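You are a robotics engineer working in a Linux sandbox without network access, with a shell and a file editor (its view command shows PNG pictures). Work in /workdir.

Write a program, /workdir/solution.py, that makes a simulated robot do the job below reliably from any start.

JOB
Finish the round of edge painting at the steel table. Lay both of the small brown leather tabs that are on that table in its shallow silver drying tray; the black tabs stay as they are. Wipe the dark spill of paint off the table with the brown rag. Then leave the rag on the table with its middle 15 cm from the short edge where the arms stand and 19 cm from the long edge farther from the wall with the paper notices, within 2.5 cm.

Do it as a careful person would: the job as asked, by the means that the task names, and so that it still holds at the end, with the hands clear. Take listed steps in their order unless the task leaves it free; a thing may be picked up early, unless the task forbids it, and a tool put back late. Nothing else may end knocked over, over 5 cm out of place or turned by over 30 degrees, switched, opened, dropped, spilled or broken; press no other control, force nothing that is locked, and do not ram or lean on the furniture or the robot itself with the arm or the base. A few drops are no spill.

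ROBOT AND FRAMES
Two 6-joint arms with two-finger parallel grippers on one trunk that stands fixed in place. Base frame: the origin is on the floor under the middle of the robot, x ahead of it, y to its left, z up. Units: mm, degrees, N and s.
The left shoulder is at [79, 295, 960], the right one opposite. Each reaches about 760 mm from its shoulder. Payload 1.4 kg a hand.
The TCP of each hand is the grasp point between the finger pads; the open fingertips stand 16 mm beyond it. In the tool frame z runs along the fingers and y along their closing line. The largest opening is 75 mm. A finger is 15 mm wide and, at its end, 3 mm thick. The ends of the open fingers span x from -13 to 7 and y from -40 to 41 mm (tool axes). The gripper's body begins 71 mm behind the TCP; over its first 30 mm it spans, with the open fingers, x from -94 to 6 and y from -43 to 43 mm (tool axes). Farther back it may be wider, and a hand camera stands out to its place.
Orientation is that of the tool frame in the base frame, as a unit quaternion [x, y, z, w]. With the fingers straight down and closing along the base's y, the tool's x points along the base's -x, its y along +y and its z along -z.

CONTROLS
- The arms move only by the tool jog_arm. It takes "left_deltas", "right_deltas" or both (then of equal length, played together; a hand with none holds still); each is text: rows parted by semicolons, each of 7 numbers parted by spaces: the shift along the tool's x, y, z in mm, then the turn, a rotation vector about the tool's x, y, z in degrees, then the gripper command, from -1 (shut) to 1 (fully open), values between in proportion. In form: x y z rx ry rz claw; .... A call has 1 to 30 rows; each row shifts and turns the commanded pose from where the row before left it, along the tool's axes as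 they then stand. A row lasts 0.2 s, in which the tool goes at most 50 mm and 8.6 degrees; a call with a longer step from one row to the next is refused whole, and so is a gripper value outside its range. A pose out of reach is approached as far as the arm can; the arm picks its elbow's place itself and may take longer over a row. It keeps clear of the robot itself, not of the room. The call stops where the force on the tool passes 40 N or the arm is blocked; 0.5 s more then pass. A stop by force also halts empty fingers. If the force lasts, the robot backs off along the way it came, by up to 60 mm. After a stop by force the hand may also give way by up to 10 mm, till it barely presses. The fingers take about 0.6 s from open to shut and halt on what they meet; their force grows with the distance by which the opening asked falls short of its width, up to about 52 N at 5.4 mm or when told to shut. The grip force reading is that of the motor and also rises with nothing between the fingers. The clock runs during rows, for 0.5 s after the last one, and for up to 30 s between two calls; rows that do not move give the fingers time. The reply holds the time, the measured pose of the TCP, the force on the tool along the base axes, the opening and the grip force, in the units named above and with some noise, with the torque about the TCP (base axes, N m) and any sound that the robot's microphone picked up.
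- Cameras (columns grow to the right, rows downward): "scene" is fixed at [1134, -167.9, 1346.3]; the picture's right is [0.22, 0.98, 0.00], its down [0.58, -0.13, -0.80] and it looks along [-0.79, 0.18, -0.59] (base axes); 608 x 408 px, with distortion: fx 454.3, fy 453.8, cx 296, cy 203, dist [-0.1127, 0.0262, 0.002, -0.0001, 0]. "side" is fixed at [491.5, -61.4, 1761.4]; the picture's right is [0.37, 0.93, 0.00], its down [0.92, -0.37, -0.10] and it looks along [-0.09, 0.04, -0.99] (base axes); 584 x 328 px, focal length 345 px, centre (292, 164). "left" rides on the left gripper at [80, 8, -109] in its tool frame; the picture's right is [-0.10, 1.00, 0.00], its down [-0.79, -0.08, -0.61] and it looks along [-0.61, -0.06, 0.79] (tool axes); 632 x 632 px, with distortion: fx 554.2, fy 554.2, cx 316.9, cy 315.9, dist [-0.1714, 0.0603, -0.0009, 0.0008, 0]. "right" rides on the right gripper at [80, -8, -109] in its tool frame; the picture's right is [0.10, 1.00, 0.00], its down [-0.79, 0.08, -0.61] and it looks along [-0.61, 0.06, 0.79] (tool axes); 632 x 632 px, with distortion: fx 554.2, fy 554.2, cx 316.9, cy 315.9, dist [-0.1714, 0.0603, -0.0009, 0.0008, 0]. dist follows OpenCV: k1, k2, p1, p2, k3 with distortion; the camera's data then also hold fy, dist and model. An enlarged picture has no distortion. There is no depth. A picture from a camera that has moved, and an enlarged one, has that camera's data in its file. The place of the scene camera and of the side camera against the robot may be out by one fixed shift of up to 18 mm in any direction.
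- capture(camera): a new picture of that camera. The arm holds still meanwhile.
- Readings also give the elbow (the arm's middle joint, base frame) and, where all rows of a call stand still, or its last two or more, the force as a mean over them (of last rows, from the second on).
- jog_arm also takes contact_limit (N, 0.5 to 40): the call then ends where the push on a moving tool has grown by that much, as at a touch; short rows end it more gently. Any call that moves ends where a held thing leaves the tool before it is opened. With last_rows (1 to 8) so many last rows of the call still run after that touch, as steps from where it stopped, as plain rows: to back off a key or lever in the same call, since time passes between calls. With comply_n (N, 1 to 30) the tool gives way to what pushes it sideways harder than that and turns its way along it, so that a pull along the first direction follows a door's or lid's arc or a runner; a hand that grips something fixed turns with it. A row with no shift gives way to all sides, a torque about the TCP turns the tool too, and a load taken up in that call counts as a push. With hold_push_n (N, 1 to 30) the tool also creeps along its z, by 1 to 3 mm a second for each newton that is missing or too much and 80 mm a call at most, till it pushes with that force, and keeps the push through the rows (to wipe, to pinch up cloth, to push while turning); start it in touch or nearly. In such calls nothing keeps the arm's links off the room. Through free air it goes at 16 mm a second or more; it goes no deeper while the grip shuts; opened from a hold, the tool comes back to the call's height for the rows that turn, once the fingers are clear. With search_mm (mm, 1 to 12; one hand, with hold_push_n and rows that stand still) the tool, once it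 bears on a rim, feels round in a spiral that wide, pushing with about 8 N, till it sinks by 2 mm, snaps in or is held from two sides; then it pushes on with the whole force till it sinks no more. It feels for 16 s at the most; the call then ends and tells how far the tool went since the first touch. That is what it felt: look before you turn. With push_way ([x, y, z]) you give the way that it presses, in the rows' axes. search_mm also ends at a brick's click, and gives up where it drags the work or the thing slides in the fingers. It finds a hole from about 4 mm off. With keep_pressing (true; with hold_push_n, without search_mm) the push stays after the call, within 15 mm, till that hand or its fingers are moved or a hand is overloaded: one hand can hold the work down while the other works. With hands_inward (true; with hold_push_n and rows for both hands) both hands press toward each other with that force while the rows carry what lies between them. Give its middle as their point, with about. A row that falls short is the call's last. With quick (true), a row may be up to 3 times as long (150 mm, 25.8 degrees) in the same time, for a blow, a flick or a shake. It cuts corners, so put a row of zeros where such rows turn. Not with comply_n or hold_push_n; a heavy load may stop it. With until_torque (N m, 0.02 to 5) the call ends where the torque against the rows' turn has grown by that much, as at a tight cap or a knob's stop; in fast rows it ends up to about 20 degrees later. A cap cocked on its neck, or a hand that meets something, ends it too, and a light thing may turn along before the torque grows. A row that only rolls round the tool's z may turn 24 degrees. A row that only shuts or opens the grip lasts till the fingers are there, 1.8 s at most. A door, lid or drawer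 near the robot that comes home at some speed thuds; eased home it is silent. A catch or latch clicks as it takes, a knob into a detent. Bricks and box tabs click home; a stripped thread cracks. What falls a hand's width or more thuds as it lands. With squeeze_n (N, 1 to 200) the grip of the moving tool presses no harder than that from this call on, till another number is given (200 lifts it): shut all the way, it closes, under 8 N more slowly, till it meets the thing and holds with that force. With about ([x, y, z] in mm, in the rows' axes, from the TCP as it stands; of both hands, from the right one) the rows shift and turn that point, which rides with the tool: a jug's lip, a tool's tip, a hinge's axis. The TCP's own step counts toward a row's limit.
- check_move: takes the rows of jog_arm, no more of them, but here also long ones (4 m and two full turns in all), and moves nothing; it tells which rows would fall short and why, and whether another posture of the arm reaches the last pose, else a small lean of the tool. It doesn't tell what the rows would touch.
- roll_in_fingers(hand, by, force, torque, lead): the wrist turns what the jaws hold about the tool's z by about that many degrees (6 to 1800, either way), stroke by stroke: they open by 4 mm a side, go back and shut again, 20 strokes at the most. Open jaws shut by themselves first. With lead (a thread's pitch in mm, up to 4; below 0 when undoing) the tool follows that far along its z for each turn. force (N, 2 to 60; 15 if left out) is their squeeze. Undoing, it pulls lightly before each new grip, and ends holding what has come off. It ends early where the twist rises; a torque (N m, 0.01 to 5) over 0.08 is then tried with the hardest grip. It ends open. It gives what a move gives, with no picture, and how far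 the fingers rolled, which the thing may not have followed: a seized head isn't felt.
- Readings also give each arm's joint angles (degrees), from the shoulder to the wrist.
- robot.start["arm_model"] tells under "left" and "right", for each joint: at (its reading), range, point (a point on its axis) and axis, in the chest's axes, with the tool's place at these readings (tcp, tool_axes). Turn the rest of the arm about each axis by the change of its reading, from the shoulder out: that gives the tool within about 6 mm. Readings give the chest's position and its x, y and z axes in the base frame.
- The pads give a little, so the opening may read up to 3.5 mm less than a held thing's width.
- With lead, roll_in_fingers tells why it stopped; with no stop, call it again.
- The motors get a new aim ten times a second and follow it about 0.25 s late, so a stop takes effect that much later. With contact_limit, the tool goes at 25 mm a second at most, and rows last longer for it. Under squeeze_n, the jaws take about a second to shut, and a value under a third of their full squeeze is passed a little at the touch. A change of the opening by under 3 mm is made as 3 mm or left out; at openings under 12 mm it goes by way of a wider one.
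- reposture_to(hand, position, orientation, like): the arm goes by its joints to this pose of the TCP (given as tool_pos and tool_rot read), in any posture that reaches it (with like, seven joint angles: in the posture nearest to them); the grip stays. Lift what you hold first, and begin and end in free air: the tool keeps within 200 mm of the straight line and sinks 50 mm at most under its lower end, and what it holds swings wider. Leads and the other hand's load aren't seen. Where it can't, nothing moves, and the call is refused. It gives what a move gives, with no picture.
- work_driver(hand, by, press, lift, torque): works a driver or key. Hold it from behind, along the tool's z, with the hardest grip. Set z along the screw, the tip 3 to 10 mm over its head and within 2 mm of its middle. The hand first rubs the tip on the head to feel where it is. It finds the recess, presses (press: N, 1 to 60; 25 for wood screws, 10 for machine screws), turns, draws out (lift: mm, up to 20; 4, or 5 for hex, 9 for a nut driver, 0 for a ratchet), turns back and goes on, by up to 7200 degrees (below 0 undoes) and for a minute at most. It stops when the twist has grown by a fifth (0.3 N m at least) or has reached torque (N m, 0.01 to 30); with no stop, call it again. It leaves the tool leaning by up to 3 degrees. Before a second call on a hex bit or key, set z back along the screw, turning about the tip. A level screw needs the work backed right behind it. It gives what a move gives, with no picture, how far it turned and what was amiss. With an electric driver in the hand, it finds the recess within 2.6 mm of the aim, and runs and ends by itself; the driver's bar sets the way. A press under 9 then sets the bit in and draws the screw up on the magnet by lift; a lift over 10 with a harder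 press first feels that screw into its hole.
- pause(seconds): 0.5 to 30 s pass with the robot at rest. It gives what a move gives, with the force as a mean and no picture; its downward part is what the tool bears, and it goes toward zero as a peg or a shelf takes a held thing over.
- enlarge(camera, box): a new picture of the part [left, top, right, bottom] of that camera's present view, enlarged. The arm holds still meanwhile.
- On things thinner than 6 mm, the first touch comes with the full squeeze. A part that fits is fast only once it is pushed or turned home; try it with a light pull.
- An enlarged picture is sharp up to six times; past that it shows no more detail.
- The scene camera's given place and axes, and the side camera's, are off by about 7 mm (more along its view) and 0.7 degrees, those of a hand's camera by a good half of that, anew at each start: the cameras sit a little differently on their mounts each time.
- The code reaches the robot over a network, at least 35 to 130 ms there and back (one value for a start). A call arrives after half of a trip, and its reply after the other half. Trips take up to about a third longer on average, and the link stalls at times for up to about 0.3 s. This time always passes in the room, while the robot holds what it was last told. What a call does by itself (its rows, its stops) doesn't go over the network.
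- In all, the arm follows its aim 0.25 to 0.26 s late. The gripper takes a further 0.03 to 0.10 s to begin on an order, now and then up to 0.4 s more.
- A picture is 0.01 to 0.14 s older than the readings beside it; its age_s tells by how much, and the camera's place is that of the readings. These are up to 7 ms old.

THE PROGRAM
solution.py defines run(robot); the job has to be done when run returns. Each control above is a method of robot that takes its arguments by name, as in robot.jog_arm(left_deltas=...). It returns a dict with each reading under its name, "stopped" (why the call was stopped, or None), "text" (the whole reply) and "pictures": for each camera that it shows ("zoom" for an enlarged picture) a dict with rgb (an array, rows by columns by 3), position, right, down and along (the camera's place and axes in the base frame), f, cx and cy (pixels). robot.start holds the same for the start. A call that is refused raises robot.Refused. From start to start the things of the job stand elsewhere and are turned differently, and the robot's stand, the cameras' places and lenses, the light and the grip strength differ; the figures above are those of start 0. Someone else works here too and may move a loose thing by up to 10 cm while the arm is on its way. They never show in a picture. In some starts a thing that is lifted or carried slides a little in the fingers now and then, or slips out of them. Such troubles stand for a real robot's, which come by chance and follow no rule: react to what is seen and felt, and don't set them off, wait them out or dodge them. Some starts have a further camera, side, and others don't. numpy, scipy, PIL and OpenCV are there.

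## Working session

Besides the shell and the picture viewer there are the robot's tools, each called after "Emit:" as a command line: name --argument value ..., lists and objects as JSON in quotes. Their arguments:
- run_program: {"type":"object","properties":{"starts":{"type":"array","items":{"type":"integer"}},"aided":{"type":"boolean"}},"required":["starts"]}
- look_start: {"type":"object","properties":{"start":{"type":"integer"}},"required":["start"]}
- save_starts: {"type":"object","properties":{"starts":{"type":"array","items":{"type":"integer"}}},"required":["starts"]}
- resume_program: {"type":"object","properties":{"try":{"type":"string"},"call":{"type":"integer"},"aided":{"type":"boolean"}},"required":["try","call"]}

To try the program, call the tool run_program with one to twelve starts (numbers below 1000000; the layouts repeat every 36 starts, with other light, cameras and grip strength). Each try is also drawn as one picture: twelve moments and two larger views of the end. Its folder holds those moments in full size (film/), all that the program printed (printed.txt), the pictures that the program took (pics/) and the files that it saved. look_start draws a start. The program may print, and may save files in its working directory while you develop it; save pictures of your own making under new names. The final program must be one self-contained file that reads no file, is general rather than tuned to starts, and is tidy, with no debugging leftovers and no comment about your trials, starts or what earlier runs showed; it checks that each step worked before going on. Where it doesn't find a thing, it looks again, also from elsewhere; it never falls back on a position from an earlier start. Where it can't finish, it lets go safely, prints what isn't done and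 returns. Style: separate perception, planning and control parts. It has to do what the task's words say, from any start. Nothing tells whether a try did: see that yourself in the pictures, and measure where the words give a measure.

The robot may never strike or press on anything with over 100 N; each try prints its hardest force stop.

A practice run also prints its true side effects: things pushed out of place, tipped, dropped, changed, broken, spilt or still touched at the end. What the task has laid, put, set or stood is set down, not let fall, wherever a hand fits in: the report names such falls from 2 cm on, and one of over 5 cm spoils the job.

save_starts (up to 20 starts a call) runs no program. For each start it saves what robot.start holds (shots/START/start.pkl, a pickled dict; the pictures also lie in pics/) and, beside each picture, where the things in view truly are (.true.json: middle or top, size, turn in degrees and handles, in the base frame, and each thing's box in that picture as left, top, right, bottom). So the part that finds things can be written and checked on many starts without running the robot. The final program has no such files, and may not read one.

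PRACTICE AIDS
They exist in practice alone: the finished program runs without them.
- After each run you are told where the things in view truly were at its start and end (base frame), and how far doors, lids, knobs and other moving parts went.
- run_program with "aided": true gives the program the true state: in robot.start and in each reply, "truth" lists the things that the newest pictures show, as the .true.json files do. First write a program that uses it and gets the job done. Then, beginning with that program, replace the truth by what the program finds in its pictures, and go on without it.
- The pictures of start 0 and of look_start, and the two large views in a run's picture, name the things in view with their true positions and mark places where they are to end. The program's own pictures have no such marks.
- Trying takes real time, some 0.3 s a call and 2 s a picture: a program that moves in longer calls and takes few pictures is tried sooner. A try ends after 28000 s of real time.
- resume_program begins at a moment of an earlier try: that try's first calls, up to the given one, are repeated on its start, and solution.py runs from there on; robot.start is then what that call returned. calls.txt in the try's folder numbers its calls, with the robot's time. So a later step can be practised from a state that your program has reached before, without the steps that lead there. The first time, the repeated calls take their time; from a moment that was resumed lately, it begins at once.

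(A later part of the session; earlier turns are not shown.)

View /workdir/view/m.png

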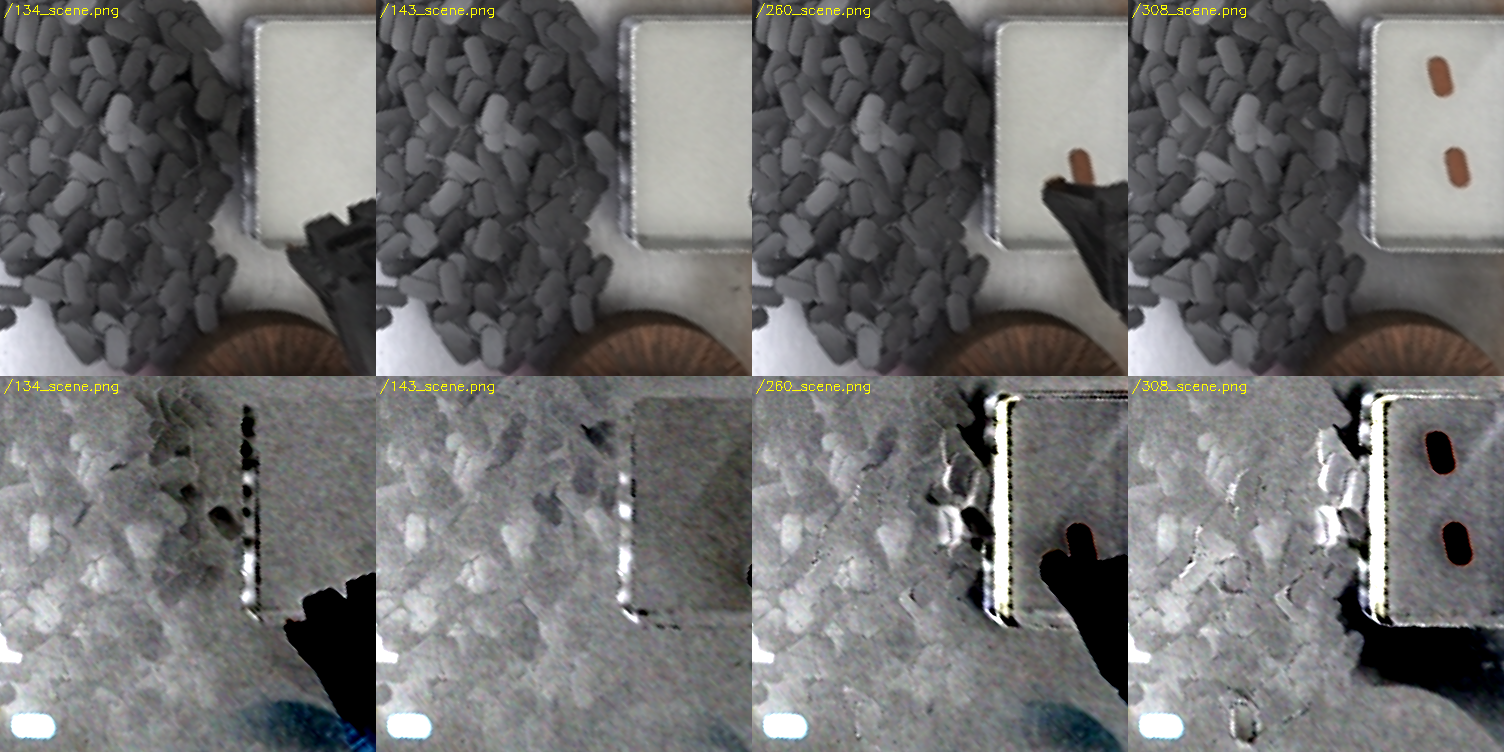

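```bash
cd /workdir; ls; wc -l src/*.py; cat build.sh; cat src/d_arm.py
```

```text
__pycache__
build.sh
exp
pics
runs
shots
solution.py
src
start0
tools
view
   63 src/a_head.py
  488 src/b_see.py
  170 src/c_plan.py
  260 src/d_arm.py
  353 src/e_job.py
 1334 total
#!/bin/sh
cd /workdir && cat src/*.py $@ > solution.py && python3 -m py_compile solution.py && wc -l solution.py
# ------------------------------------------------------------------- control

class Camera:
    """A fixed camera. Its offset is a correction of its given place."""

    def __init__(self, robot, name):
        self.robot, self.name = robot, name
        self.offset = np.zeros(3)

    def _view(self, picture, cast=None):
        return View(picture, self.offset, cast)

    def look(self):
        return self._view(self.robot.capture(camera=self.name)["pictures"][self.name])

    def look_closer(self, view, point, radius):
        reply = self.robot.enlarge(camera=self.name, box=view.box_round(point, radius))
        return self._view(reply["pictures"]["zoom"], view.cast)


class HandCamera(Camera):
    """A camera that rides on a hand. Its offset is in the tool's axes."""

    def __init__(self, arm):
        super().__init__(arm.robot, arm.side)
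        self.arm = arm
        self.calibrated = False

    def _view(self, picture, cast=None):
        arm = self.arm
        righted = {axis: arm.hidden_tilt.apply(picture[axis]) for axis in ("right", "down", "along")}
        righted["position"] = arm.pos + arm.hidden_tilt.apply(picture["position"] - arm.pos)
        bodies = [arm.pos + arm.rot.apply(body) for body in hand_bodies(arm.gap)]
        return View({**picture, **righted}, arm.rot.apply(self.offset), cast, bodies)

    def look(self):
        """A view from the hand at rest. On its soft joints, it may go on swaying for a while after a move."""
        view = super().look()
        for _ in range(8):
            self.arm.wait(0.5)
            before, view = view, super().look()
            if drift_between(before, view) < 1.5:
                break
        return view

    def calibrate(self):
        """Find the offset from the fingertips, where they stand out from what is behind them."""
        if not self.calibrated:
            offset = measure_camera_offset(self.look(), self.arm.pos, self.arm.rot, self.arm.gap)
            if offset is not None:
                self.offset, self.calibrated = offset, True


class Arm:
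    """One arm with its hand and camera. Keeps track of the commanded pose (the aim) beside the measured one."""

    def __init__(self, robot, side):
        self.robot, self.side = robot, side
        self.shoulder = np.array(robot.start["arm_model"][side]["point"][0]) + robot.start["chest position"]
        self.hidden_tilt = Rotation.identity()      # turns the hand as it is read into the hand as it is
        self.levelled = False
        self._read(robot.start)
        self.aim_pos, self.aim_rot, self.aim_gap = self.pos, self.rot, FULL_GAP
        self.pushing = False
        self.camera = HandCamera(self)

    def _read(self, reply):
        self.pos = np.array(reply[f"{self.side}_tool_pos"], float)
        self.rot = self.hidden_tilt * Rotation.from_quat(reply[f"{self.side}_tool_rot"])
        self.gap = reply[f"{self.side}_finger_gap"]
        self.joints = list(reply[f"{self.side}_joint angles"])

    @property
    def tip(self):
        return self.pos + self.rot.apply(FINGERTIP)

    @property
    def holding(self):
        return self.aim_gap == 0 and self.gap > 0.2

    def bearing_to(self, place):
        return bearing(place - self.shoulder)

    def level_by(self, normal):
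        """Learn the hand's hidden tilt from the normal that its camera tells for a level thing."""
        self.hidden_tilt, self.levelled = Rotation.align_vectors([UP], [normal])[0], True
        self.rot, self.aim_rot = self.hidden_tilt * self.rot, self.hidden_tilt * self.aim_rot

    def _rows(self, poses, step, swing_step=8.0):
        """Rows that lead the aim straight through the poses."""
        rows, (pos, rot) = [], (self.aim_pos, self.aim_rot)
        for next_pos, next_rot in poses:
            shift, swing = next_pos - pos, (rot.inv() * next_rot).as_rotvec(degrees=True)
            count = int(max(np.linalg.norm(shift) / step, np.linalg.norm(swing) / swing_step)) + 1
            as_read = [self.hidden_tilt.inv() * rot * turn(swing, k / count) for k in range(count)]
            rows += [[*axes.inv().apply(shift / count), *(swing / count)] for axes in as_read]
            pos, rot = next_pos, next_rot
        return rows

    def _deltas(self, rows):
        claw = 2 * self.aim_gap / FULL_GAP - 1
        return {f"{self.side}_deltas": "; ".join(" ".join(f"{v:.3f}" for v in (*row, claw)) for row in rows)}

    def _jog(self, rows, **options):
        for first in range(0, len(rows), 30):
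            reply = self.robot.jog_arm(**self._deltas(rows[first:first + 30]), **options)
            self._read(reply)
            if reply["stopped"] or "out of reach" in reply["text"]:
                self.aim_pos, self.aim_rot = self.pos, self.rot
                if reply["stopped"]:
                    raise Trouble(f"the {self.side} arm was {reply['stopped']}")
                raise OutOfReach(f"the {self.side} arm came to the end of its reach")

    def wait(self, seconds):
        self._read(self.robot.pause(seconds=seconds))

    def can_follow(self, *poses):
        """Whether the arm reaches the poses, with some reach to spare."""
        rows = self._rows([(pos + 12 * heading(self.bearing_to(pos)), rot) for pos, rot in poses], 120, 30)
        return len(rows) <= 30 and "every row is in reach" in self.robot.check_move(**self._deltas(rows))["text"]

    def follow(self, *poses, step=35.0, gap=None, **options):
        """Move through the poses in straight lines."""
        if gap is not None:
            self.aim_gap = gap
        self._jog(self._rows(poses, step) + [[0] * 6], **options)
        self.aim_pos, self.aim_rot = poses[-1]

    def carry(self, *poses, **options):
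        """Move a held thing through the poses; tell whether that went without a stop."""
        try:
            self.follow(*poses, **options)
        except Trouble:
            self.hold()
            return False
        return True

    def shift(self, by, step=35.0, **options):
        self.follow((self.aim_pos + by, self.aim_rot), step=step, **options)

    def set_gap(self, gap, **options):
        self.aim_gap = gap
        self._jog([[0] * 6] * 6, **options)
        if gap:
            self.aim_gap = min(self.gap, FULL_GAP)

    def grip(self, force):
        """Shut the fingers with that force, and again where that was cut short because a thing shifted in them."""
        try:
            self.set_gap(0, squeeze_n=force)
        except Trouble:
            self.set_gap(0, squeeze_n=force)

    def hold(self):
        """Grip firmly, but a thin thing just so that it still shows in the gap; tell whether a thing is held."""
        if self.gap > 5:
            self.grip(FULL_SQUEEZE)
        if self.gap <= 5:
            self.grip(8)
        return self.holding

    def rise(self, draw_in=0.0):
        """Go up clear of the things on the table, drawing in a little, as the reach shrinks with height."""
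        inward = -heading(self.bearing_to(self.pos))
        try:
            if self.aim_pos[2] < TABLE_Z + 50:
                self.shift((UP + draw_in * inward) * (TABLE_Z + 55 - self.aim_pos[2]), step=12.0)
            if self.aim_pos[2] < CLEAR_Z:
                self.shift((UP + (draw_in + 0.25) * inward) * (CLEAR_Z + 5 - self.aim_pos[2]))
        except OutOfReach:
            if draw_in:
                raise
            self.rise(draw_in=0.5)

    def travel(self, choices, gap=FULL_GAP):
        """Go, over the things on the table, to the first of these poses that is in reach; tell whether one was."""
        self.rise()
        for pos, rot in choices:
            route = [(pos + UP * max(CLEAR_Z - pos[2], 0), rot), (pos, rot)]
            if self.can_follow(*route):
                self.follow(*route, gap=gap)
                return True
        return False

    def point_camera(self, spot, distance, yaw=None, gap=FULL_GAP):
        """Bring the hand's camera to that distance from a spot; tell whether it got there."""
        toward = self.bearing_to(spot)
        return self.travel(poses_on(spot, in_sight_at(distance), toward if yaw is None else yaw, toward), gap)

    def park(self):
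        """Let go, and go up and aside, out of the other arm's and the cameras' way."""
        self.let_go()
        place = self.shoulder + [190, 120 * np.sign(self.shoulder[1]), 50]
        self.follow((place, hand_rot(0)), gap=FULL_GAP)

    def sink_to(self, pos, way=-UP, step=3.0, press=8.0, within=np.inf):
        """Go down a line to a place in small steps, each of which steers back onto the line.

        Tells whether something held the hand up, so that it fell behind its aim by a further `press`.
        """
        free = (self.aim_pos - self.pos) @ way
        for _ in range(int((pos - self.pos) @ way / step) + 14):
            ahead = (pos - self.pos) @ way
            aside = pos - self.pos - ahead * way
            if ahead < 0.5 and np.linalg.norm(aside) < within:
                break
            self.shift(0.8 * aside + way * np.clip(ahead + 0.5, 0.3, step), step=3.5)
            if (self.aim_pos - self.pos) @ way > free + press:
                return True
        return False

    def touch_down(self):
        if not self.sink_to(self.pos + UP * (TABLE_Z - 12 - self.tip[2]), step=5.0):
            raise Trouble(f"the {self.side} hand felt nothing under it")

    def push_down(self, force):
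        """Begin to bear on what the fingers touch; the robot then sets the height of the aim by itself."""
        self.pushing = True
        self.set_gap(self.aim_gap, hold_push_n=force)

    def let_go(self):
        """Open the hand, setting down first what it holds, and rise."""
        if self.pushing:
            self.shift(8 * UP, step=2.0)
            self.set_gap(60)
            self.shift(70 * UP, step=12.0)
            self.aim_pos, self.pushing = self.pos, False
            as_read = (self.hidden_tilt.inv() * self.aim_rot).as_quat()
            self._read(self.robot.reposture_to(hand=self.side, position=self.pos.tolist(),
                                               orientation=as_read.tolist(), like=self.joints))
        elif self.aim_gap == 0:
            self.set_down()
        self.rise()

    def set_down(self):
        """Lower what the fingers hold and open them. Fingers that seem empty open where they are, before any rise."""
        for attempt in range(3):
            try:
                if self.hold() if attempt else self.holding:
                    self.lower_held()
                break
            except Trouble:
                continue
        on_edge = self.holding and self.gap <= 5
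        beside = self.pos + UP * max(TABLE_Z + 9 - self.tip[2], 0)
        self.set_gap(max(self.gap, 15) + 10 if self.holding else 12)
        if on_edge:     # stroke it over with one finger, so that it lies flat
            way = heading(bearing(self.aim_rot.apply([0, 1, 0])))
            self.follow((beside, self.aim_rot), step=6.0)
            self.sink_to(beside + 24 * way, way, step=4.0, press=12.0)

    def lower_held(self):
        """Go down till the held thing touches, easing the grip just before."""
        self.shift(-UP * (self.aim_pos[2] - self.pos[2] + 12), step=4.0)
        touching = self.sink_to(self.pos + UP * (TABLE_Z + 15 - self.tip[2]), step=4.0)
        self.grip(2)
        if not touching:
            self.sink_to(self.pos + UP * (TABLE_Z - 6 - self.tip[2]), step=2.5, press=6.0)
```

```bash
cd /workdir; cat src/e_job.py
```

```text
def look_around(arm, near, fixed_cameras=()):
    """Ever new views of the table: (view, where to search it, how far round there)."""
    for camera in fixed_cameras:
        yield camera.look(), WORK_AREA, WORK_RADIUS
    for spot in search_spots(near, arm.shoulder):
        if arm.point_camera(spot, 330):
            yield arm.camera.look(), spot, 170.0


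class TabWork:
    """Lays the brown tabs in the tray."""
    COUNT = 2
    CARRY_HEIGHT = 38.0     # of the fingertips over the table
    FIRST_SQUEEZE = 4.0     # N; a harder first touch may flick the tab away

    def __init__(self, arm, fixed_cameras):
        self.arm, self.fixed_cameras = arm, fixed_cameras
        self.tray = self.box = None
        self.surveyed = False
        self.likely_place = WORK_AREA - [140, 0, 0]
        self.pinches_tried = []     # (the tab's place, the hand's orientation)

    def run(self):
        vain_searches = 0
        for _ in range(14):
            try:
                self.arm.let_go()
                laid = self.tabs_in_tray()
                if len(laid) >= self.COUNT:
                    return
                self.calibrate_camera()
                view, tab = self.find_loose_tab()
                self.survey()
                self.pick_up(view, tab)
                self.lay_in_tray(laid)
            except Trouble as trouble:
                print(f"Tabs: {trouble}.")
                vain_searches += isinstance(trouble, NotFound)
                if vain_searches == 3:
                    break
        raise Trouble("not both brown tabs are in the tray")

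    def tray_hints(self):
        """Places where the tray may be: where it was last, then where any camera makes it out."""
        if self.tray is not None:
            yield self.tray.middle
        for view, spot, reach in look_around(self.arm, WORK_AREA, self.fixed_cameras):
            self.box = find_box(view) or self.box
            tray = find_tray(view, spot, reach)
            if tray is not None:
                yield tray.middle

    def tabs_in_tray(self):
        """Look at the tray anew, from above; tell the brown tabs in it, in its own axes."""
        for hint in self.tray_hints():
            if self.arm.point_camera(hint - [35, 0, 0], 310):
                view = self.arm.camera.look()
                tray = find_tray(view, hint, 70)
                if tray is not None:
                    self.tray = tray
                    return [tray.to_own(patch.middle) for patch in tab_patches(view) if lies_in(tray, patch.middle)]
        raise NotFound("the tray was not found")

    def calibrate_camera(self):
        """Set the hand's camera by the fingertips, over the tray, against whose plain floor they stand out."""
        arm = self.arm
        toward = arm.bearing_to(self.tray.middle)
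        for back, gap in ((45, 45), (60, 35), (30, 55)):
            poses = poses_on(self.tray.middle - back * heading(toward) + 50 * UP, FINGERTIP, toward, leans=LEANS[3:])
            if not arm.camera.calibrated and arm.travel(poses, gap):
                arm.camera.calibrate()

    def survey(self):
        """With the hand's camera set, set the fixed cameras by the tray, and look at the paint box, to keep off it."""
        arm = self.arm
        if not self.surveyed:
            self.surveyed = True
            self.tabs_in_tray()
            arm.point_camera(self.likely_place, 330)
            for camera in self.fixed_cameras:
                seen = find_tray(camera.look(), self.tray.middle, 45)
                if seen is not None:
                    camera.offset += self.tray.middle - seen.middle
        if self.box is not None and arm.point_camera(self.box.middle + BOX_HEIGHT * UP, 300):
            self.box = find_box(arm.camera.look()) or self.box

    def see_tab(self, guess, reach, same_slope=False):
        """The hand's view, and the tab within reach of the guess, or None."""
        camera = self.arm.camera
        view = camera.look()
        patch = nearest_patch(view, guess.middle, reach)
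        if patch is None:
            return view, None
        enlarged = camera.look_closer(view, patch.middle, 24)
        tab = fit_tab(enlarged, Flat(patch.middle, guess.axes), same_slope) or next(standing_tabs(enlarged), None)
        return view, tab and turned_like(guess, tab)

    def see_again(self, tab, same_slope):
        view, seen = self.see_tab(tab, 15, same_slope)
        if seen is None:
            raise Trouble("the tab is not to be seen where it was")
        return view, seen

    def find_loose_tab(self):
        """A brown tab outside the tray, with a near view of it."""
        for view, spot, _ in look_around(self.arm, self.likely_place):
            patches = [patch for patch in tab_patches(view) if not lies_in(self.tray, patch.middle)]
            for patch in sorted(patches, key=lambda patch: apart(patch.middle, spot)):
                for swing in (0, 45, -45):
                    if self.arm.point_camera(patch.middle, 225, self.arm.bearing_to(patch.middle) + swing):
                        near_view, tab = self.see_tab(patch, 45)
                        if tab is not None and not self.arm.levelled and tab.normal[2] > np.cos(np.radians(9)):
                            self.arm.level_by(tab.normal)
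                            near_view, tab = self.see_tab(tab, 25)
                        if tab is not None and not lies_in(self.tray, tab.middle):
                            self.likely_place = tab.middle
                            return near_view, tab
        raise NotFound("no further brown tab was found")

    def choose_pinch(self, view, tab):
        arm = self.arm
        failed = [rot for place, rot in self.pinches_tried if apart(place, tab.middle) < 10]
        for pinch in plan_pinches(tab, Clearance(view, tab), self.box, arm.bearing_to(tab.middle), failed):
            if arm.can_follow(*(pinch.pose(tab, height) for height in (85, 45, 0))):
                self.pinches_tried.append((tab.middle, pinch.pose(tab, 0)[1]))
                return pinch
        if tab.normal[2] < np.cos(np.radians(30)):
            self.lay_flatter(tab)
            raise Trouble("a brown tab stood too steeply to be taken")
        raise Trouble("a brown tab lies where the hand does not get at it")

    def lay_flatter(self, tab):
        arm = self.arm
        start, end = stroke_over(tab)
        poses = poses_on(start + 25 * UP, FINGERTIP, arm.bearing_to(start))
        if arm.travel([pose for pose in poses if box_room(self.box, pose, 40) > 0], gap=0):
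            if not arm.sink_to(arm.pos + start - arm.tip, press=6.0, within=1.5):
                arm.shift(end - start, step=4.0)

    def reach_round(self, tab, pinch):
        """Steer the open fingers down on both sides of the tab by sight, till they touch what it lies on."""
        arm = self.arm
        arm.follow(pinch.pose(tab, 85), pinch.pose(tab, 45), gap=pinch.width + 15)
        view, tab = self.see_again(tab, same_slope=False)
        pinch = replace(plan_pinch(tab, pinch.yaw, Clearance(view, tab)), lean=pinch.lean)
        down = pinch.way_down(tab)
        arm.set_gap(pinch.gap)
        arm.follow(pinch.pose(tab, 28), step=6.0)
        for height in (11, 8, 6, 5):
            if arm.sink_to(pinch.pose(tab, height)[0], down, step=4.0, press=12.0, within=0.7):
                raise Trouble("something is in the way over the tab")
            _, tab = self.see_again(tab, same_slope=True)
            if pinch.is_over(tab, arm.pos):
                break
        else:
            raise Trouble("the fingers did not get over the tab")
        arm.sink_to(pinch.pose(tab, -4.5)[0], down, step=1.5, press=6.5)
        if (arm.pos - pinch.pose(tab, 0)[0]) @ down < 1.0:
            raise Trouble("the fingers did not get down beside the tab")
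        return down

    def pick_up(self, view, tab):
        arm = self.arm
        pinch = self.choose_pinch(view, tab)
        down = self.reach_round(tab, pinch)
        arm.grip(self.FIRST_SQUEEZE)
        on_edge = arm.holding and arm.gap < 2.5
        if not on_edge and abs(arm.gap - pinch.width + 0.8) > 1.6:
            if arm.holding:
                arm.set_gap(arm.gap + 4)
            raise Trouble("the fingers missed the tab")
        if arm.hold():
            arm.carry((arm.pos - down * (TABLE_Z + self.CARRY_HEIGHT + 6 - arm.tip[2]), arm.aim_rot), step=8.0)
        if not arm.holding or not is_brown_at(arm.camera.look(), arm.pos + arm.rot.apply(FINGERTIP - 2 * UP)):
            raise Trouble("the tab did not come up with the hand")

    def lay_in_tray(self, laid):
        """Carry the tab over the tray, see that the tray is still there, and set the tab down."""
        arm = self.arm
        for _ in range(5):
            tray = self.tray
            arrived = self.carry_over(free_spots_in(tray, laid, arm.shoulder))
            self.likely_place = arm.tip
            if not arm.holding:
                raise Trouble("the tab slipped out of the fingers")
            self.tray = self.tray_past_hand() or tray
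            if arrived and apart(self.tray.middle, tray.middle) < 20:
                break
        arm.let_go()

    def tray_past_hand(self):
        """The tray as a fixed camera sees it or, where the hand hides it from them, as the hand's camera does."""
        for camera in self.fixed_cameras:
            tray = find_tray(camera.look(), self.tray.middle, 130)
            if tray is not None:
                return tray
        return find_tray(self.arm.camera.look(), self.tray.middle, 130, in_part=True)

    def carry_over(self, spots):
        """Carry the tab, low, to over the first of the spots that is in reach; tell whether it got there."""
        arm = self.arm
        for spot in spots:
            for pos, rot in poses_on(spot, FINGERTIP, arm.bearing_to(spot)):
                if box_room(self.box, (pos, rot), arm.gap + 20) < 8:
                    continue
                end = pos + UP * (TABLE_Z + self.CARRY_HEIGHT - spot[2]), rot
                for haste in (2, 8, 1):
                    path = carry_path((arm.aim_pos, arm.aim_rot), end, self.box, haste)
                    if arm.can_follow(*path):
                        return arm.carry(*path)
        raise Trouble("the tray is out of reach")


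class RagWork:
    """Wipes up the spill, and leaves the rag at its place."""
    PUSH = 8.0      # N
    TRAIL = 6.0     # how far the dragged rag stays behind the aim

    def __init__(self, arm, fixed_cameras):
        self.arm, self.fixed_cameras = arm, fixed_cameras
        self.rag_middle = WORK_AREA

    def find_rag(self):
        for view, spot, reach in look_around(self.arm, self.rag_middle, self.fixed_cameras):
            rag = find_rag(view, spot, reach)
            if rag is not None:
                self.rag_middle = rag.middle
                return
        raise Trouble("the rag was not found")

    def views_of(self, place):
        """Views of a place from both sides, since the lamps' glare on the steel may hide paint."""
        for side in (65, -65):
            if self.arm.point_camera(place + [0, side, 0], 300, yaw=0):
                yield self.arm.camera.look()

    def find_spill(self):
        """The spill, made out from two places; or None."""
        arm = self.arm
        beside_rag = self.rag_middle + 100 * heading(bearing(arm.shoulder * [0, 1, 0]))
        for view, spot, reach in look_around(arm, beside_rag):
            arm.camera.calibrate()
            hint = find_spill(view, spot, reach)
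            if hint is None or hint.evidence < 0.6:
                continue
            for view in self.views_of(hint.middle):
                spill = find_spill(view, hint.middle, 40)
                if spill is not None and spill.evidence > 0.88:
                    return spill
        return None

    def take_rag(self):
        """Pinch the rag at its middle, and bear on it."""
        arm = self.arm
        for _ in range(3):
            expected = self.rag_middle
            if not arm.point_camera(expected - [15, 0, 0], 350, yaw=0):
                raise Trouble("the rag is out of reach")
            rag = find_rag(arm.camera.look(), expected, 150)
            if rag is None:
                self.find_rag()
                continue
            self.rag_middle = rag.middle
            if apart(rag.middle, expected) < 25:
                break
        else:
            raise Trouble("the rag is not to be seen where it was")
        if not arm.travel(poses_on(rag.middle + 45 * UP, FINGERTIP, 0, arm.bearing_to(rag.middle), LEANS[:4]), 60):
            raise Trouble("the rag is out of reach")
        rag = find_rag(arm.camera.look(), self.rag_middle, 100)
        if rag is None or rag.depth_at(arm.tip) < 15:
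            raise Trouble("the rag is no longer under the hand")
        arm.shift(-20 * UP, step=6.0)
        arm.touch_down()
        arm.push_down(self.PUSH)
        arm.set_gap(0, hold_push_n=self.PUSH, squeeze_n=FULL_SQUEEZE)
        arm.set_gap(0, hold_push_n=self.PUSH)
        if not arm.holding:
            raise Trouble("the fingers got no hold of the rag")

    def drag_to(self, place):
        """Slide the rag over the table, bearing on it, till its middle is at that place."""
        arm = self.arm
        by = (place - self.rag_middle) * [1, 1, 0]
        if not arm.can_follow((arm.aim_pos + by, arm.aim_rot)):
            raise Trouble("the rag's way leads out of reach")
        self.rag_middle = self.rag_middle + by
        arm.shift(by, step=15.0, hold_push_n=self.PUSH)
        if not arm.holding:
            raise Trouble("the rag slipped out of the fingers")

    def is_clean(self, spill):
        stains = [stain_left(view, spill) for view in self.views_of(spill.middle)]
        return max((stain for stain in stains if stain is not None), default=1.0) < 0.016

    def wipe(self):
        self.find_rag()
        spill = self.find_spill()
        if spill is None:
            raise Trouble("the spill was not found, so it is not wiped up")
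        for _ in range(5):
            try:
                self.arm.let_go()
                self.take_rag()
                for place in wipe_strokes(spill):
                    self.drag_to(place)
                self.arm.let_go()
                if self.is_clean(spill):
                    return
            except Trouble as trouble:
                print(f"Wiping: {trouble}.")
        raise Trouble("the spill may not be wiped up fully")

    def measure_rag(self):
        """The shift that the rag still needs, from the fixed cameras and as many views of the hand as it takes."""
        arm = self.arm
        arm.park()
        measures = [rag_to_edges(camera.look(), self.rag_middle) for camera in self.fixed_cameras]
        for distance in (400, 440, 360):
            for aside in ([-75, 25, 0], [-100, 5, 0], [-60, 50, 0]):
                if arm.point_camera(self.rag_middle + aside, distance, yaw=0):
                    measures.append(rag_to_edges(arm.camera.look(), self.rag_middle))
                    shift = shift_to_place(measures)
                    if shift is not None:
                        return shift
        self.find_rag()
        raise Trouble("the rag's distances from the table's edges could not be measured")

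    def leave_rag(self):
        for _ in range(7):
            try:
                self.arm.let_go()
                shift = self.measure_rag()
                if np.linalg.norm(shift) < 11:
                    return
                self.take_rag()
                self.drag_to(self.rag_middle + shift + self.TRAIL * heading(bearing(shift)))
            except Trouble as trouble:
                print(f"Placing the rag: {trouble}.")
        raise Trouble("the rag may not lie at its place")


def run(robot):
    left, right = Arm(robot, "left"), Arm(robot, "right")
    fixed_cameras = [Camera(robot, name) for name in ("scene", "side") if name in robot.start["pictures"]]
    tabs, rag = TabWork(right, fixed_cameras), RagWork(left, fixed_cameras)
    not_done = []
    for step in (left.park, tabs.run, right.park, rag.wipe, rag.leave_rag, left.park):
        try:
            step()
        except (Trouble, robot.Refused) as trouble:
            not_done.append(str(trouble))
    print("Not done: " + "; ".join(not_done) + "." if not_done else "Done.")
```

```bash
cd /workdir; ls runs | tail -12; d=$(ls -d runs/060*5049*); ls $d; cat $d/printed.txt; cat exp/dev.py; cat exp/e_tabs_only.py; cat tools/moved.py
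```

```text
059_start5049
059_start5060
059_start5066
059_start5070
060_start5040
060_start5043
060_start5046
060_start5049
060_start5060
060_start5063
060_start5066
060_start5070
calls.txt
film
film.png
pics
printed.txt
solution.py
trace.txt
fake tab shift [86.2 42.2  0. ]
Tabs: the right arm came to the end of its reach.
fake tray shift [-41.4  63.1   0. ]
fake tray shift [-62.5  46.9   0. ]
fake rag shift [-47.8 -81.3   0. ]
Done.
t 393.2 calls 416


# ---- development wrapper (not part of the final program)
import pickle as _pk, time as _time
np.set_printoptions(precision=1,suppress=True,linewidth=200)
_LOG=open('trace.txt','w'); _ST={'t':0,'n':0,'truth':[]}
def T(*a):
    print(f"[{_ST['n']:3d} {_ST['t']:6.1f}]",*a,file=_LOG,flush=True)
def tr(name): return [t for t in _ST['truth'] if t['name']==name]
class Spy:
    def __init__(s,r): s._r=r; s.start=r.start if 'scene' in r.start['pictures'] else {**r.start,'pictures':{'scene':0,'side':0}}; s.Refused=r.Refused
    def __getattr__(s,k):
        f=getattr(s._r,k)
        def g(**kw):
            rep=f(**kw); _ST['n']+=1
            if 't' in rep: _ST['t']=rep['t']
            if rep.get('truth'): _ST['truth']=rep['truth']
            if k=='check_move' and 'every row is in reach' not in rep['text']: pass
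            if rep.get('stopped'): T('   STOP',rep['stopped'][:70],rep['right_tool_pos'],[l for l in rep['text'].split(chr(10)) if 'sound' in l or 'hear' in l])
            elif k=='jog_arm' and ('thud' in rep['text'] or 'sound' in rep['text'] or 'short' in rep['text']): T('   NOTE',[l for l in rep['text'].split(chr(10)) if not l.startswith(('left_','right_','chest','t:')) and 'joints allow' not in l])
            return rep
        return g
def _fmt(x):
    if isinstance(x,Flat): n=x.normal; return f"Flat({x.middle} yaw {bearing(x.axes.apply([1,0,0])):.0f} tilt {np.degrees(n[:2])})"
    if isinstance(x,Rag): return f"Rag({x.middle} {x.area:.0f} {x.whole})"
    if isinstance(x,Spill): return f"Spill({x.middle} ev {x.evidence:.2f})"
    if isinstance(x,Pinch): return f"Pinch(yaw {x.yaw} spot {x.spot} gap {x.gap} m {x.merit:.1f} lean {x.lean})"
    if isinstance(x,(list,tuple)): return '['+', '.join(_fmt(v) for v in x[:3])+']'
    if isinstance(x,float): return f"{x:.3f}"
    if isinstance(x,View): return 'view'
    return str(x)
def _wrap(name):
    f=globals()[name]
    def g(*a,**k):
        r=f(*a,**k); T(name,'->',_fmt(r)); return r
    globals()[name]=g
for _n in 'find_tray find_rag find_spill stain_left rag_to_edges measure_camera_offset shift_to_place is_brown_at drift_between'.split(): _wrap(_n)
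def _wrapm(cls,name,show):
    f=getattr(cls,name)
    def g(self,*a,**k):
        try: r=f(self,*a,**k)
        except Trouble as e: T(name,'TROUBLE',e); raise
        T(name,show(self,r,*a)); return r
    setattr(cls,name,g)
_st=lambda a:f"tip {a.tip} lag {a.pos-a.aim_pos} gap {a.gap} lean {np.degrees(np.arccos(min(1,-a.rot.apply(UP)[2]))):.0f}"
for _n in 'sink_to set_gap let_go travel'.split(): _wrapm(Arm,_n,lambda s,r,*a:f"{r} {s.side} {_st(s)}")
_wrapm(Pinch,'is_over',lambda s,r,tab,pos:f"{r} {pinch_axes(tab,s.yaw).inv().apply(pos-s.pose(tab,0)[0])} {_fmt(s)}")
_wrapm(TabWork,'tabs_in_tray',lambda s,r:f"{r} box {None if s.box is None else (s.box.middle,int(s.box.area))}")
_wrapm(TabWork,'see_tab',lambda s,r,*a:_fmt(r[1]))
_wrapm(TabWork,'survey',lambda s,r:f"{None if s.box is None else (s.box.middle,int(s.box.area))}")
_wrapm(TabWork,'choose_pinch',lambda s,r,*a:_fmt(r))
for _n in('reach_round','pick_up','carry_over'): _wrapm(TabWork,_n,lambda s,r,*a:_st(s.arm))
for _n in('take_rag','drag_to'): _wrapm(RagWork,_n,lambda s,r,*a:_st(s.arm)+f" rag {s.rag_middle}")
_run=run
def run(robot):
    _run(Spy(robot)); print('t',_ST['t'],'calls',_ST['n'])


def run(robot):
    robot = Spy(robot)
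    left, right = Arm(robot, "left"), Arm(robot, "right")
    tabs = TabWork(right, [Camera(robot, "scene"), Camera(robot, "side")])
    try:
        left.park()
        tabs.run()
        right.park()
    except Trouble as e:
        print("NOT DONE", e)
exec(open('tools/lib.py').read())
import re
for pre in sys.argv[1:]:
  for r in sorted(glob.glob(f'runs/{pre}_*')):
    n=int(r.split('start')[1])%36; T=things(n); L=open(r+'/trace.txt').read()
    tabs=[np.array(T[0]['centre']),np.array([t for t in T[1:] if t['name']=='leather tab'][0]['centre'])]
    rag=np.array([t for t in T if t['name']=='wiping rag'][0]['centre']); tray=np.array([t for t in T if t['name']=='drying tray'][0]['centre'])
    V=lambda pat:[np.array(m.split(),float) for m in re.findall(pat,L)]
    picks=V(r'reach_round tip \[([^\]]*)\]'); rags=V(r'take_rag tip \[([^\]]*)\]'); trays=V(r'find_tray -> Flat\(\[([^\]]*)\]')
    gaps=re.findall(r'pick_up tip .*? gap (\S+) lean (\d+)',L); ends=re.findall(r'carry_over tip .*? gap (\S+) lean (\d+)',L)
    print(r[5:],'tabs',[int(min(apart(p,t) for t in tabs)) for p in picks],'rag',int(apart(rags[0],rag)) if rags else None,len(rags),'tray',int(apart(trays[-1],tray)),' '.join(f'{g}/{l}' for g,l in gaps),'->',' '.join(f'{g}/{l}' for g,l in ends),'stops',L.count('STOP'))
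```

```bash
cd /workdir; cat src/a_head.py; cat src/c_plan.py
```

```text
"""Edge-painting round: brown tabs into the tray, spill wiped up, rag left at its place.

Lengths are in mm, angles in degrees, places in the robot's base frame.
"""
from dataclasses import dataclass, replace

import cv2
import numpy as np
from scipy.ndimage import map_coordinates
from scipy.optimize import least_squares
from scipy.spatial import ConvexHull
from scipy.spatial.transform import Rotation

UP = np.array([0.0, 0.0, 1.0])
TABLE_Z = 750.0
TAB_SIZE = np.array([31.0, 16.0, 2.0])
TAB_FACE = (31.1, 14.98, 6.7)           # length, width and corner radius inside the bevel
TRAY_SIZE = np.array([180.0, 130.0, 16.0])
BOX_HEIGHT = 58.0
RAG_HEIGHT = 12.0
RAG_PLACE = {180: 150.0, 90: 190.0}     # bearing of a table edge (the arms', the one away from the wall): distance
WORK_AREA = np.array([520.0, 0.0, TABLE_Z])
WORK_RADIUS = 420.0
CLEAR_Z = TABLE_Z + 100.0               # from here up, a hand passes over all that is on the table

FINGERTIP = np.array([0.0, 0.0, 16.0])  # between the fingertips, in the tool frame
FINGER_OUTLINE = np.array([             # of one fingertip as its hand's camera sees it, from the pad out
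    [-12.1, 0, 8.7], [-6.1, 0, 15.4], [4.9, 0, 14.8], [4.9, 1, 15.0],
    [4.9, 2, 15.8], [4.9, 3.1, 14.7], [4.9, 7.5, -10.3]])
HAND_CAMERA = np.array([80.0, 0.0, -109.0])
FULL_GAP = 75.0
FULL_SQUEEZE = 200.0                    # N; more than the gripper has


class Trouble(Exception):
    """A step did not work out."""


class NotFound(Trouble):
    """A search of the whole work area was in vain."""


class OutOfReach(Trouble):
    """A move ended early, at the end of the arm's reach."""


def turn(axis, degrees):
    return Rotation.from_rotvec(np.radians(degrees) * np.asarray(axis, float))


def heading(degrees):
    return np.array([np.cos(np.radians(degrees)), np.sin(np.radians(degrees)), 0.0])


def bearing(vector):
    return np.degrees(np.arctan2(vector[1], vector[0]))


def apart(a, b):
    """Distance between two places, seen from above."""
    return np.hypot(a[0] - b[0], a[1] - b[1])


# ------------------------------------------------------------------ planning

FINGERS_DOWN = Rotation.from_quat([0, 1, 0, 0])
LEANS = (0, 6, 12, 18, 24, 30, 36)


def hand_rot(yaw, lean=0.0, toward=None):
    """Fingers down and turned by yaw; their tips swung out by lean, toward that bearing or else straight ahead."""
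    return turn(heading((yaw if toward is None else toward) + 90), -lean) * turn(UP, yaw) * FINGERS_DOWN


def poses_on(spot, tool_point, yaw, toward=None, leans=LEANS):
    """Poses that put a point of the tool frame on a spot, the most upright first."""
    rots = [hand_rot(yaw, lean, toward) for lean in leans]
    return [(spot - rot.apply(tool_point), rot) for rot in rots]


def in_sight_at(distance):
    """The point of the tool frame that the hand's camera sees at that distance, well clear of the fingers."""
    return HAND_CAMERA + distance * np.array([-0.36, 0.0, 0.93])


def search_spots(near, shoulder):
    """Spots for a hand to look at: the likeliest, then all of its side of the work area, outward from there."""
    grid = [WORK_AREA + [x, y, 0] for x in (-140, 0, 140) for y in range(-420, 421, 140)]
    grid = [spot for spot in grid if apart(spot, shoulder) < 720]
    return [np.array([near[0], near[1], TABLE_Z])] + sorted(grid, key=lambda spot: apart(spot, near))


def pinch_axes(tab, yaw):
    """Axes for a hand that is turned by yaw against a tab: y along the closing line, z as upright as that allows."""
    y = tab.axes.apply(heading(yaw + 90))
    x = heading(bearing(y) - 90)
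    return Rotation.from_matrix(np.array([x, y, np.cross(x, y)]).T)


def box_room(box, pose, gap, sight=False):
    """How far the paint box is from the hand at a pose, and, with sight, from its camera's view of the fingertips."""
    pos, rot = pose
    bodies = hand_bodies(gap) + [HAND_CAMERA + [[x, y, z] for x in (-20, 20) for y in (-30, 30) for z in (-20, 20)]]
    if sight:
        bodies.append(np.array([HAND_CAMERA, FINGERTIP + [10, -8, 0], FINGERTIP + [10, 8, 0]]))
    shares = np.linspace(0, 1, 9)[:, None, None, None]
    chords = [(shares * body + (1 - shares) * body[:, None]).reshape(-1, 3) for body in bodies]
    points = pos + rot.apply(np.vstack(chords))
    low = points[points[:, 2] < TABLE_Z + BOX_HEIGHT + 8]
    return box.distance(low).min() if box is not None and len(low) else np.inf


@dataclass
class Pinch:
    """A way to take a tab at its middle."""
    yaw: float          # of the hand against the tab
    spot: np.ndarray    # of the middle between the fingertips, in the tab's axes
    gap: float
    width: float        # of the tab between the fingers
    merit: float
    lean: float = 0.0

    def way_down(self, tab):
        return pinch_axes(tab, self.yaw).apply(-UP)

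    def slant(self, tab):
        """The angle between the ends of the fingers and the tab's face."""
        x, _, z = pinch_axes(tab, self.yaw).inv().apply(tab.normal)
        return self.lean + np.degrees(np.arctan2(x, z))

    def pose(self, tab, height):
        """The tool's pose with the fingertips this high over the tab's face. Aslant, their lower corners take it."""
        rot = pinch_axes(tab, self.yaw) * hand_rot(0, self.lean)
        corner = FINGERTIP + [np.clip(self.slant(tab) / 4, -8, 3), 0, 0]
        return tab.to_base(self.spot) - height * self.way_down(tab) - rot.apply(corner), rot

    def is_over(self, tab, pos):
        along, across, _ = pinch_axes(tab, self.yaw).inv().apply(pos - self.pose(tab, 0)[0])
        return abs(along) < 1.8 and abs(across) < 1.1


def finger_room(clearance, start, out, along):
    """The best distance of one open finger from the tab's side, and the margin that it has there."""
    best = (-np.inf, 0.0)
    for distance in np.arange(2.0, 4.1, 0.5):
        swept = np.array([start + out * d + along * s
                          for d in np.arange(1.0, distance + 3.6, 0.5) for s in np.linspace(-5.5, 5.5, 12)])
        best = max(best, (min(distance, 3.0, clearance.least(swept)) - 0.05 * abs(distance - 3.0), distance))
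    return best


def plan_pinch(tab, yaw, clearance):
    """The upright pinch with the most room for the fingers, with the hand turned by yaw against the tab."""
    by_sides = yaw % 180 == 0
    width = TAB_SIZE[1] if by_sides else TAB_SIZE[0]
    along, out = heading(yaw)[:2], heading(yaw + 90)[:2]
    (room_a, a), (room_b, b) = (finger_room(clearance, way * width / 2, way, along) for way in (out, -out))
    return Pinch(yaw, out * (a - b) / 2, width + a + b, width, min(room_a, room_b) - (0 if by_sides else 1.5))


def plan_pinches(tab, clearance, box, arm_bearing, failed):
    """Ways to take the tab that keep off the paint box, the best first; those like the failed ones come later."""
    pinches = []
    for yaw in (0, 90, 180, 270):
        closing = tab.axes.apply(heading(yaw + 90))
        twist = abs((bearing(closing) - 90 - arm_bearing + 180) % 360 - 180)
        roll = np.degrees(np.arcsin(abs(closing[2])))
        if twist > 116 or roll > 35:
            continue
        upright = plan_pinch(tab, yaw, clearance)
        for lean in range(-18, 31, 6):
            pinch = replace(upright, lean=lean)
            pos, rot = pinch.pose(tab, -3)
            room = box_room(box, (pos, rot), pinch.gap, sight=True)
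            likeness = sum(max(1 - (rot.inv() * other).magnitude(), 0) for other in failed)
            pinch.merit -= 0.001 * (3 * twist + 4 * roll ** 2 + lean ** 2 + 2 * min(abs(pinch.slant(tab)), 30) ** 2)
            pinch.merit -= 0.3 * max(8 - room, 0) + 2.5 * likeness
            if room > 0:
                pinches.append(pinch)
    return sorted(pinches, key=lambda pinch: -pinch.merit)


def stroke_over(tab):
    """A line for the shut fingertips that pushes the top of a steeply standing tab the way it leans."""
    top = max(tab.to_base(outline_points(*TAB_FACE, 60)[0]), key=lambda point: point[2])
    way = -heading(bearing(tab.normal))
    return top - 4 * UP - 14 * way, top - 4 * UP + 12 * way


def free_spots_in(tray, laid, shoulder):
    """Spots on the tray's floor, away from the tabs that lie there: one on its middle line, then a nearer one."""
    def best(offsets):
        spots = [tray.to_base([x, y, 2 - TRAY_SIZE[2]]) for x, y in offsets]
        return max(spots, key=lambda spot: min([60] + [apart(spot, tray.to_base(tab)) for tab in laid])
                   - 0.2 * apart(spot, shoulder))

    return [best((x, 0) for x in range(-35, 36, 10)), best((x, y) for x in (-50, -10) for y in (-25, 25))]


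def carry_path(start, end, box, haste):
    """Poses from one to the other at the same height: straight, but round the paint box. With haste, turning early."""
    (pos, rot), (end_pos, end_rot) = start, end
    swing = (rot.inv() * end_rot).as_rotvec(degrees=True)
    tip, end_tip = pos + rot.apply(FINGERTIP), end_pos + end_rot.apply(FINGERTIP)
    count = int(apart(tip, end_tip) / 30) + 1
    path = []
    for share in np.arange(1, count) / count:
        place = (1 - share) * tip * [1, 1, 0] + share * end_tip * [1, 1, 0] + end_tip * UP
        while box is not None and box.distance(place) < 55:
            place += 2 * heading(bearing(place - box.middle))
        turned = rot * turn(swing, min(haste * share, 1))
        path.append((place - turned.apply(FINGERTIP), turned))
    return path + [end]


def wipe_strokes(spill):
    """Places for the rag's middle: to and fro over the spill, in lanes side by side, to end beyond it."""
    lanes = (0, 0, -14, -14, 14, 14) * 2
    return [spill.middle + [lane, 60 * (-1) ** k, 0] for k, lane in enumerate(lanes)] + [spill.middle + [0, 115, 0]]


def shift_to_place(measures):
    """The shift that brings the rag to its place; None unless most measures of each edge, two at least, agree."""
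    shift = np.zeros(3)
    for way, wanted in RAG_PLACE.items():
        distances = [measure[way] for measure in measures if way in measure]
        agreeing = max(([d for d in distances if 0 <= d - least < 20] for least in distances), key=len, default=[])
        if len(agreeing) < 2 or len(agreeing) <= len(distances) / 2:
            return None
        shift += heading(way) * (np.mean(agreeing) - wanted)
    return shift
```

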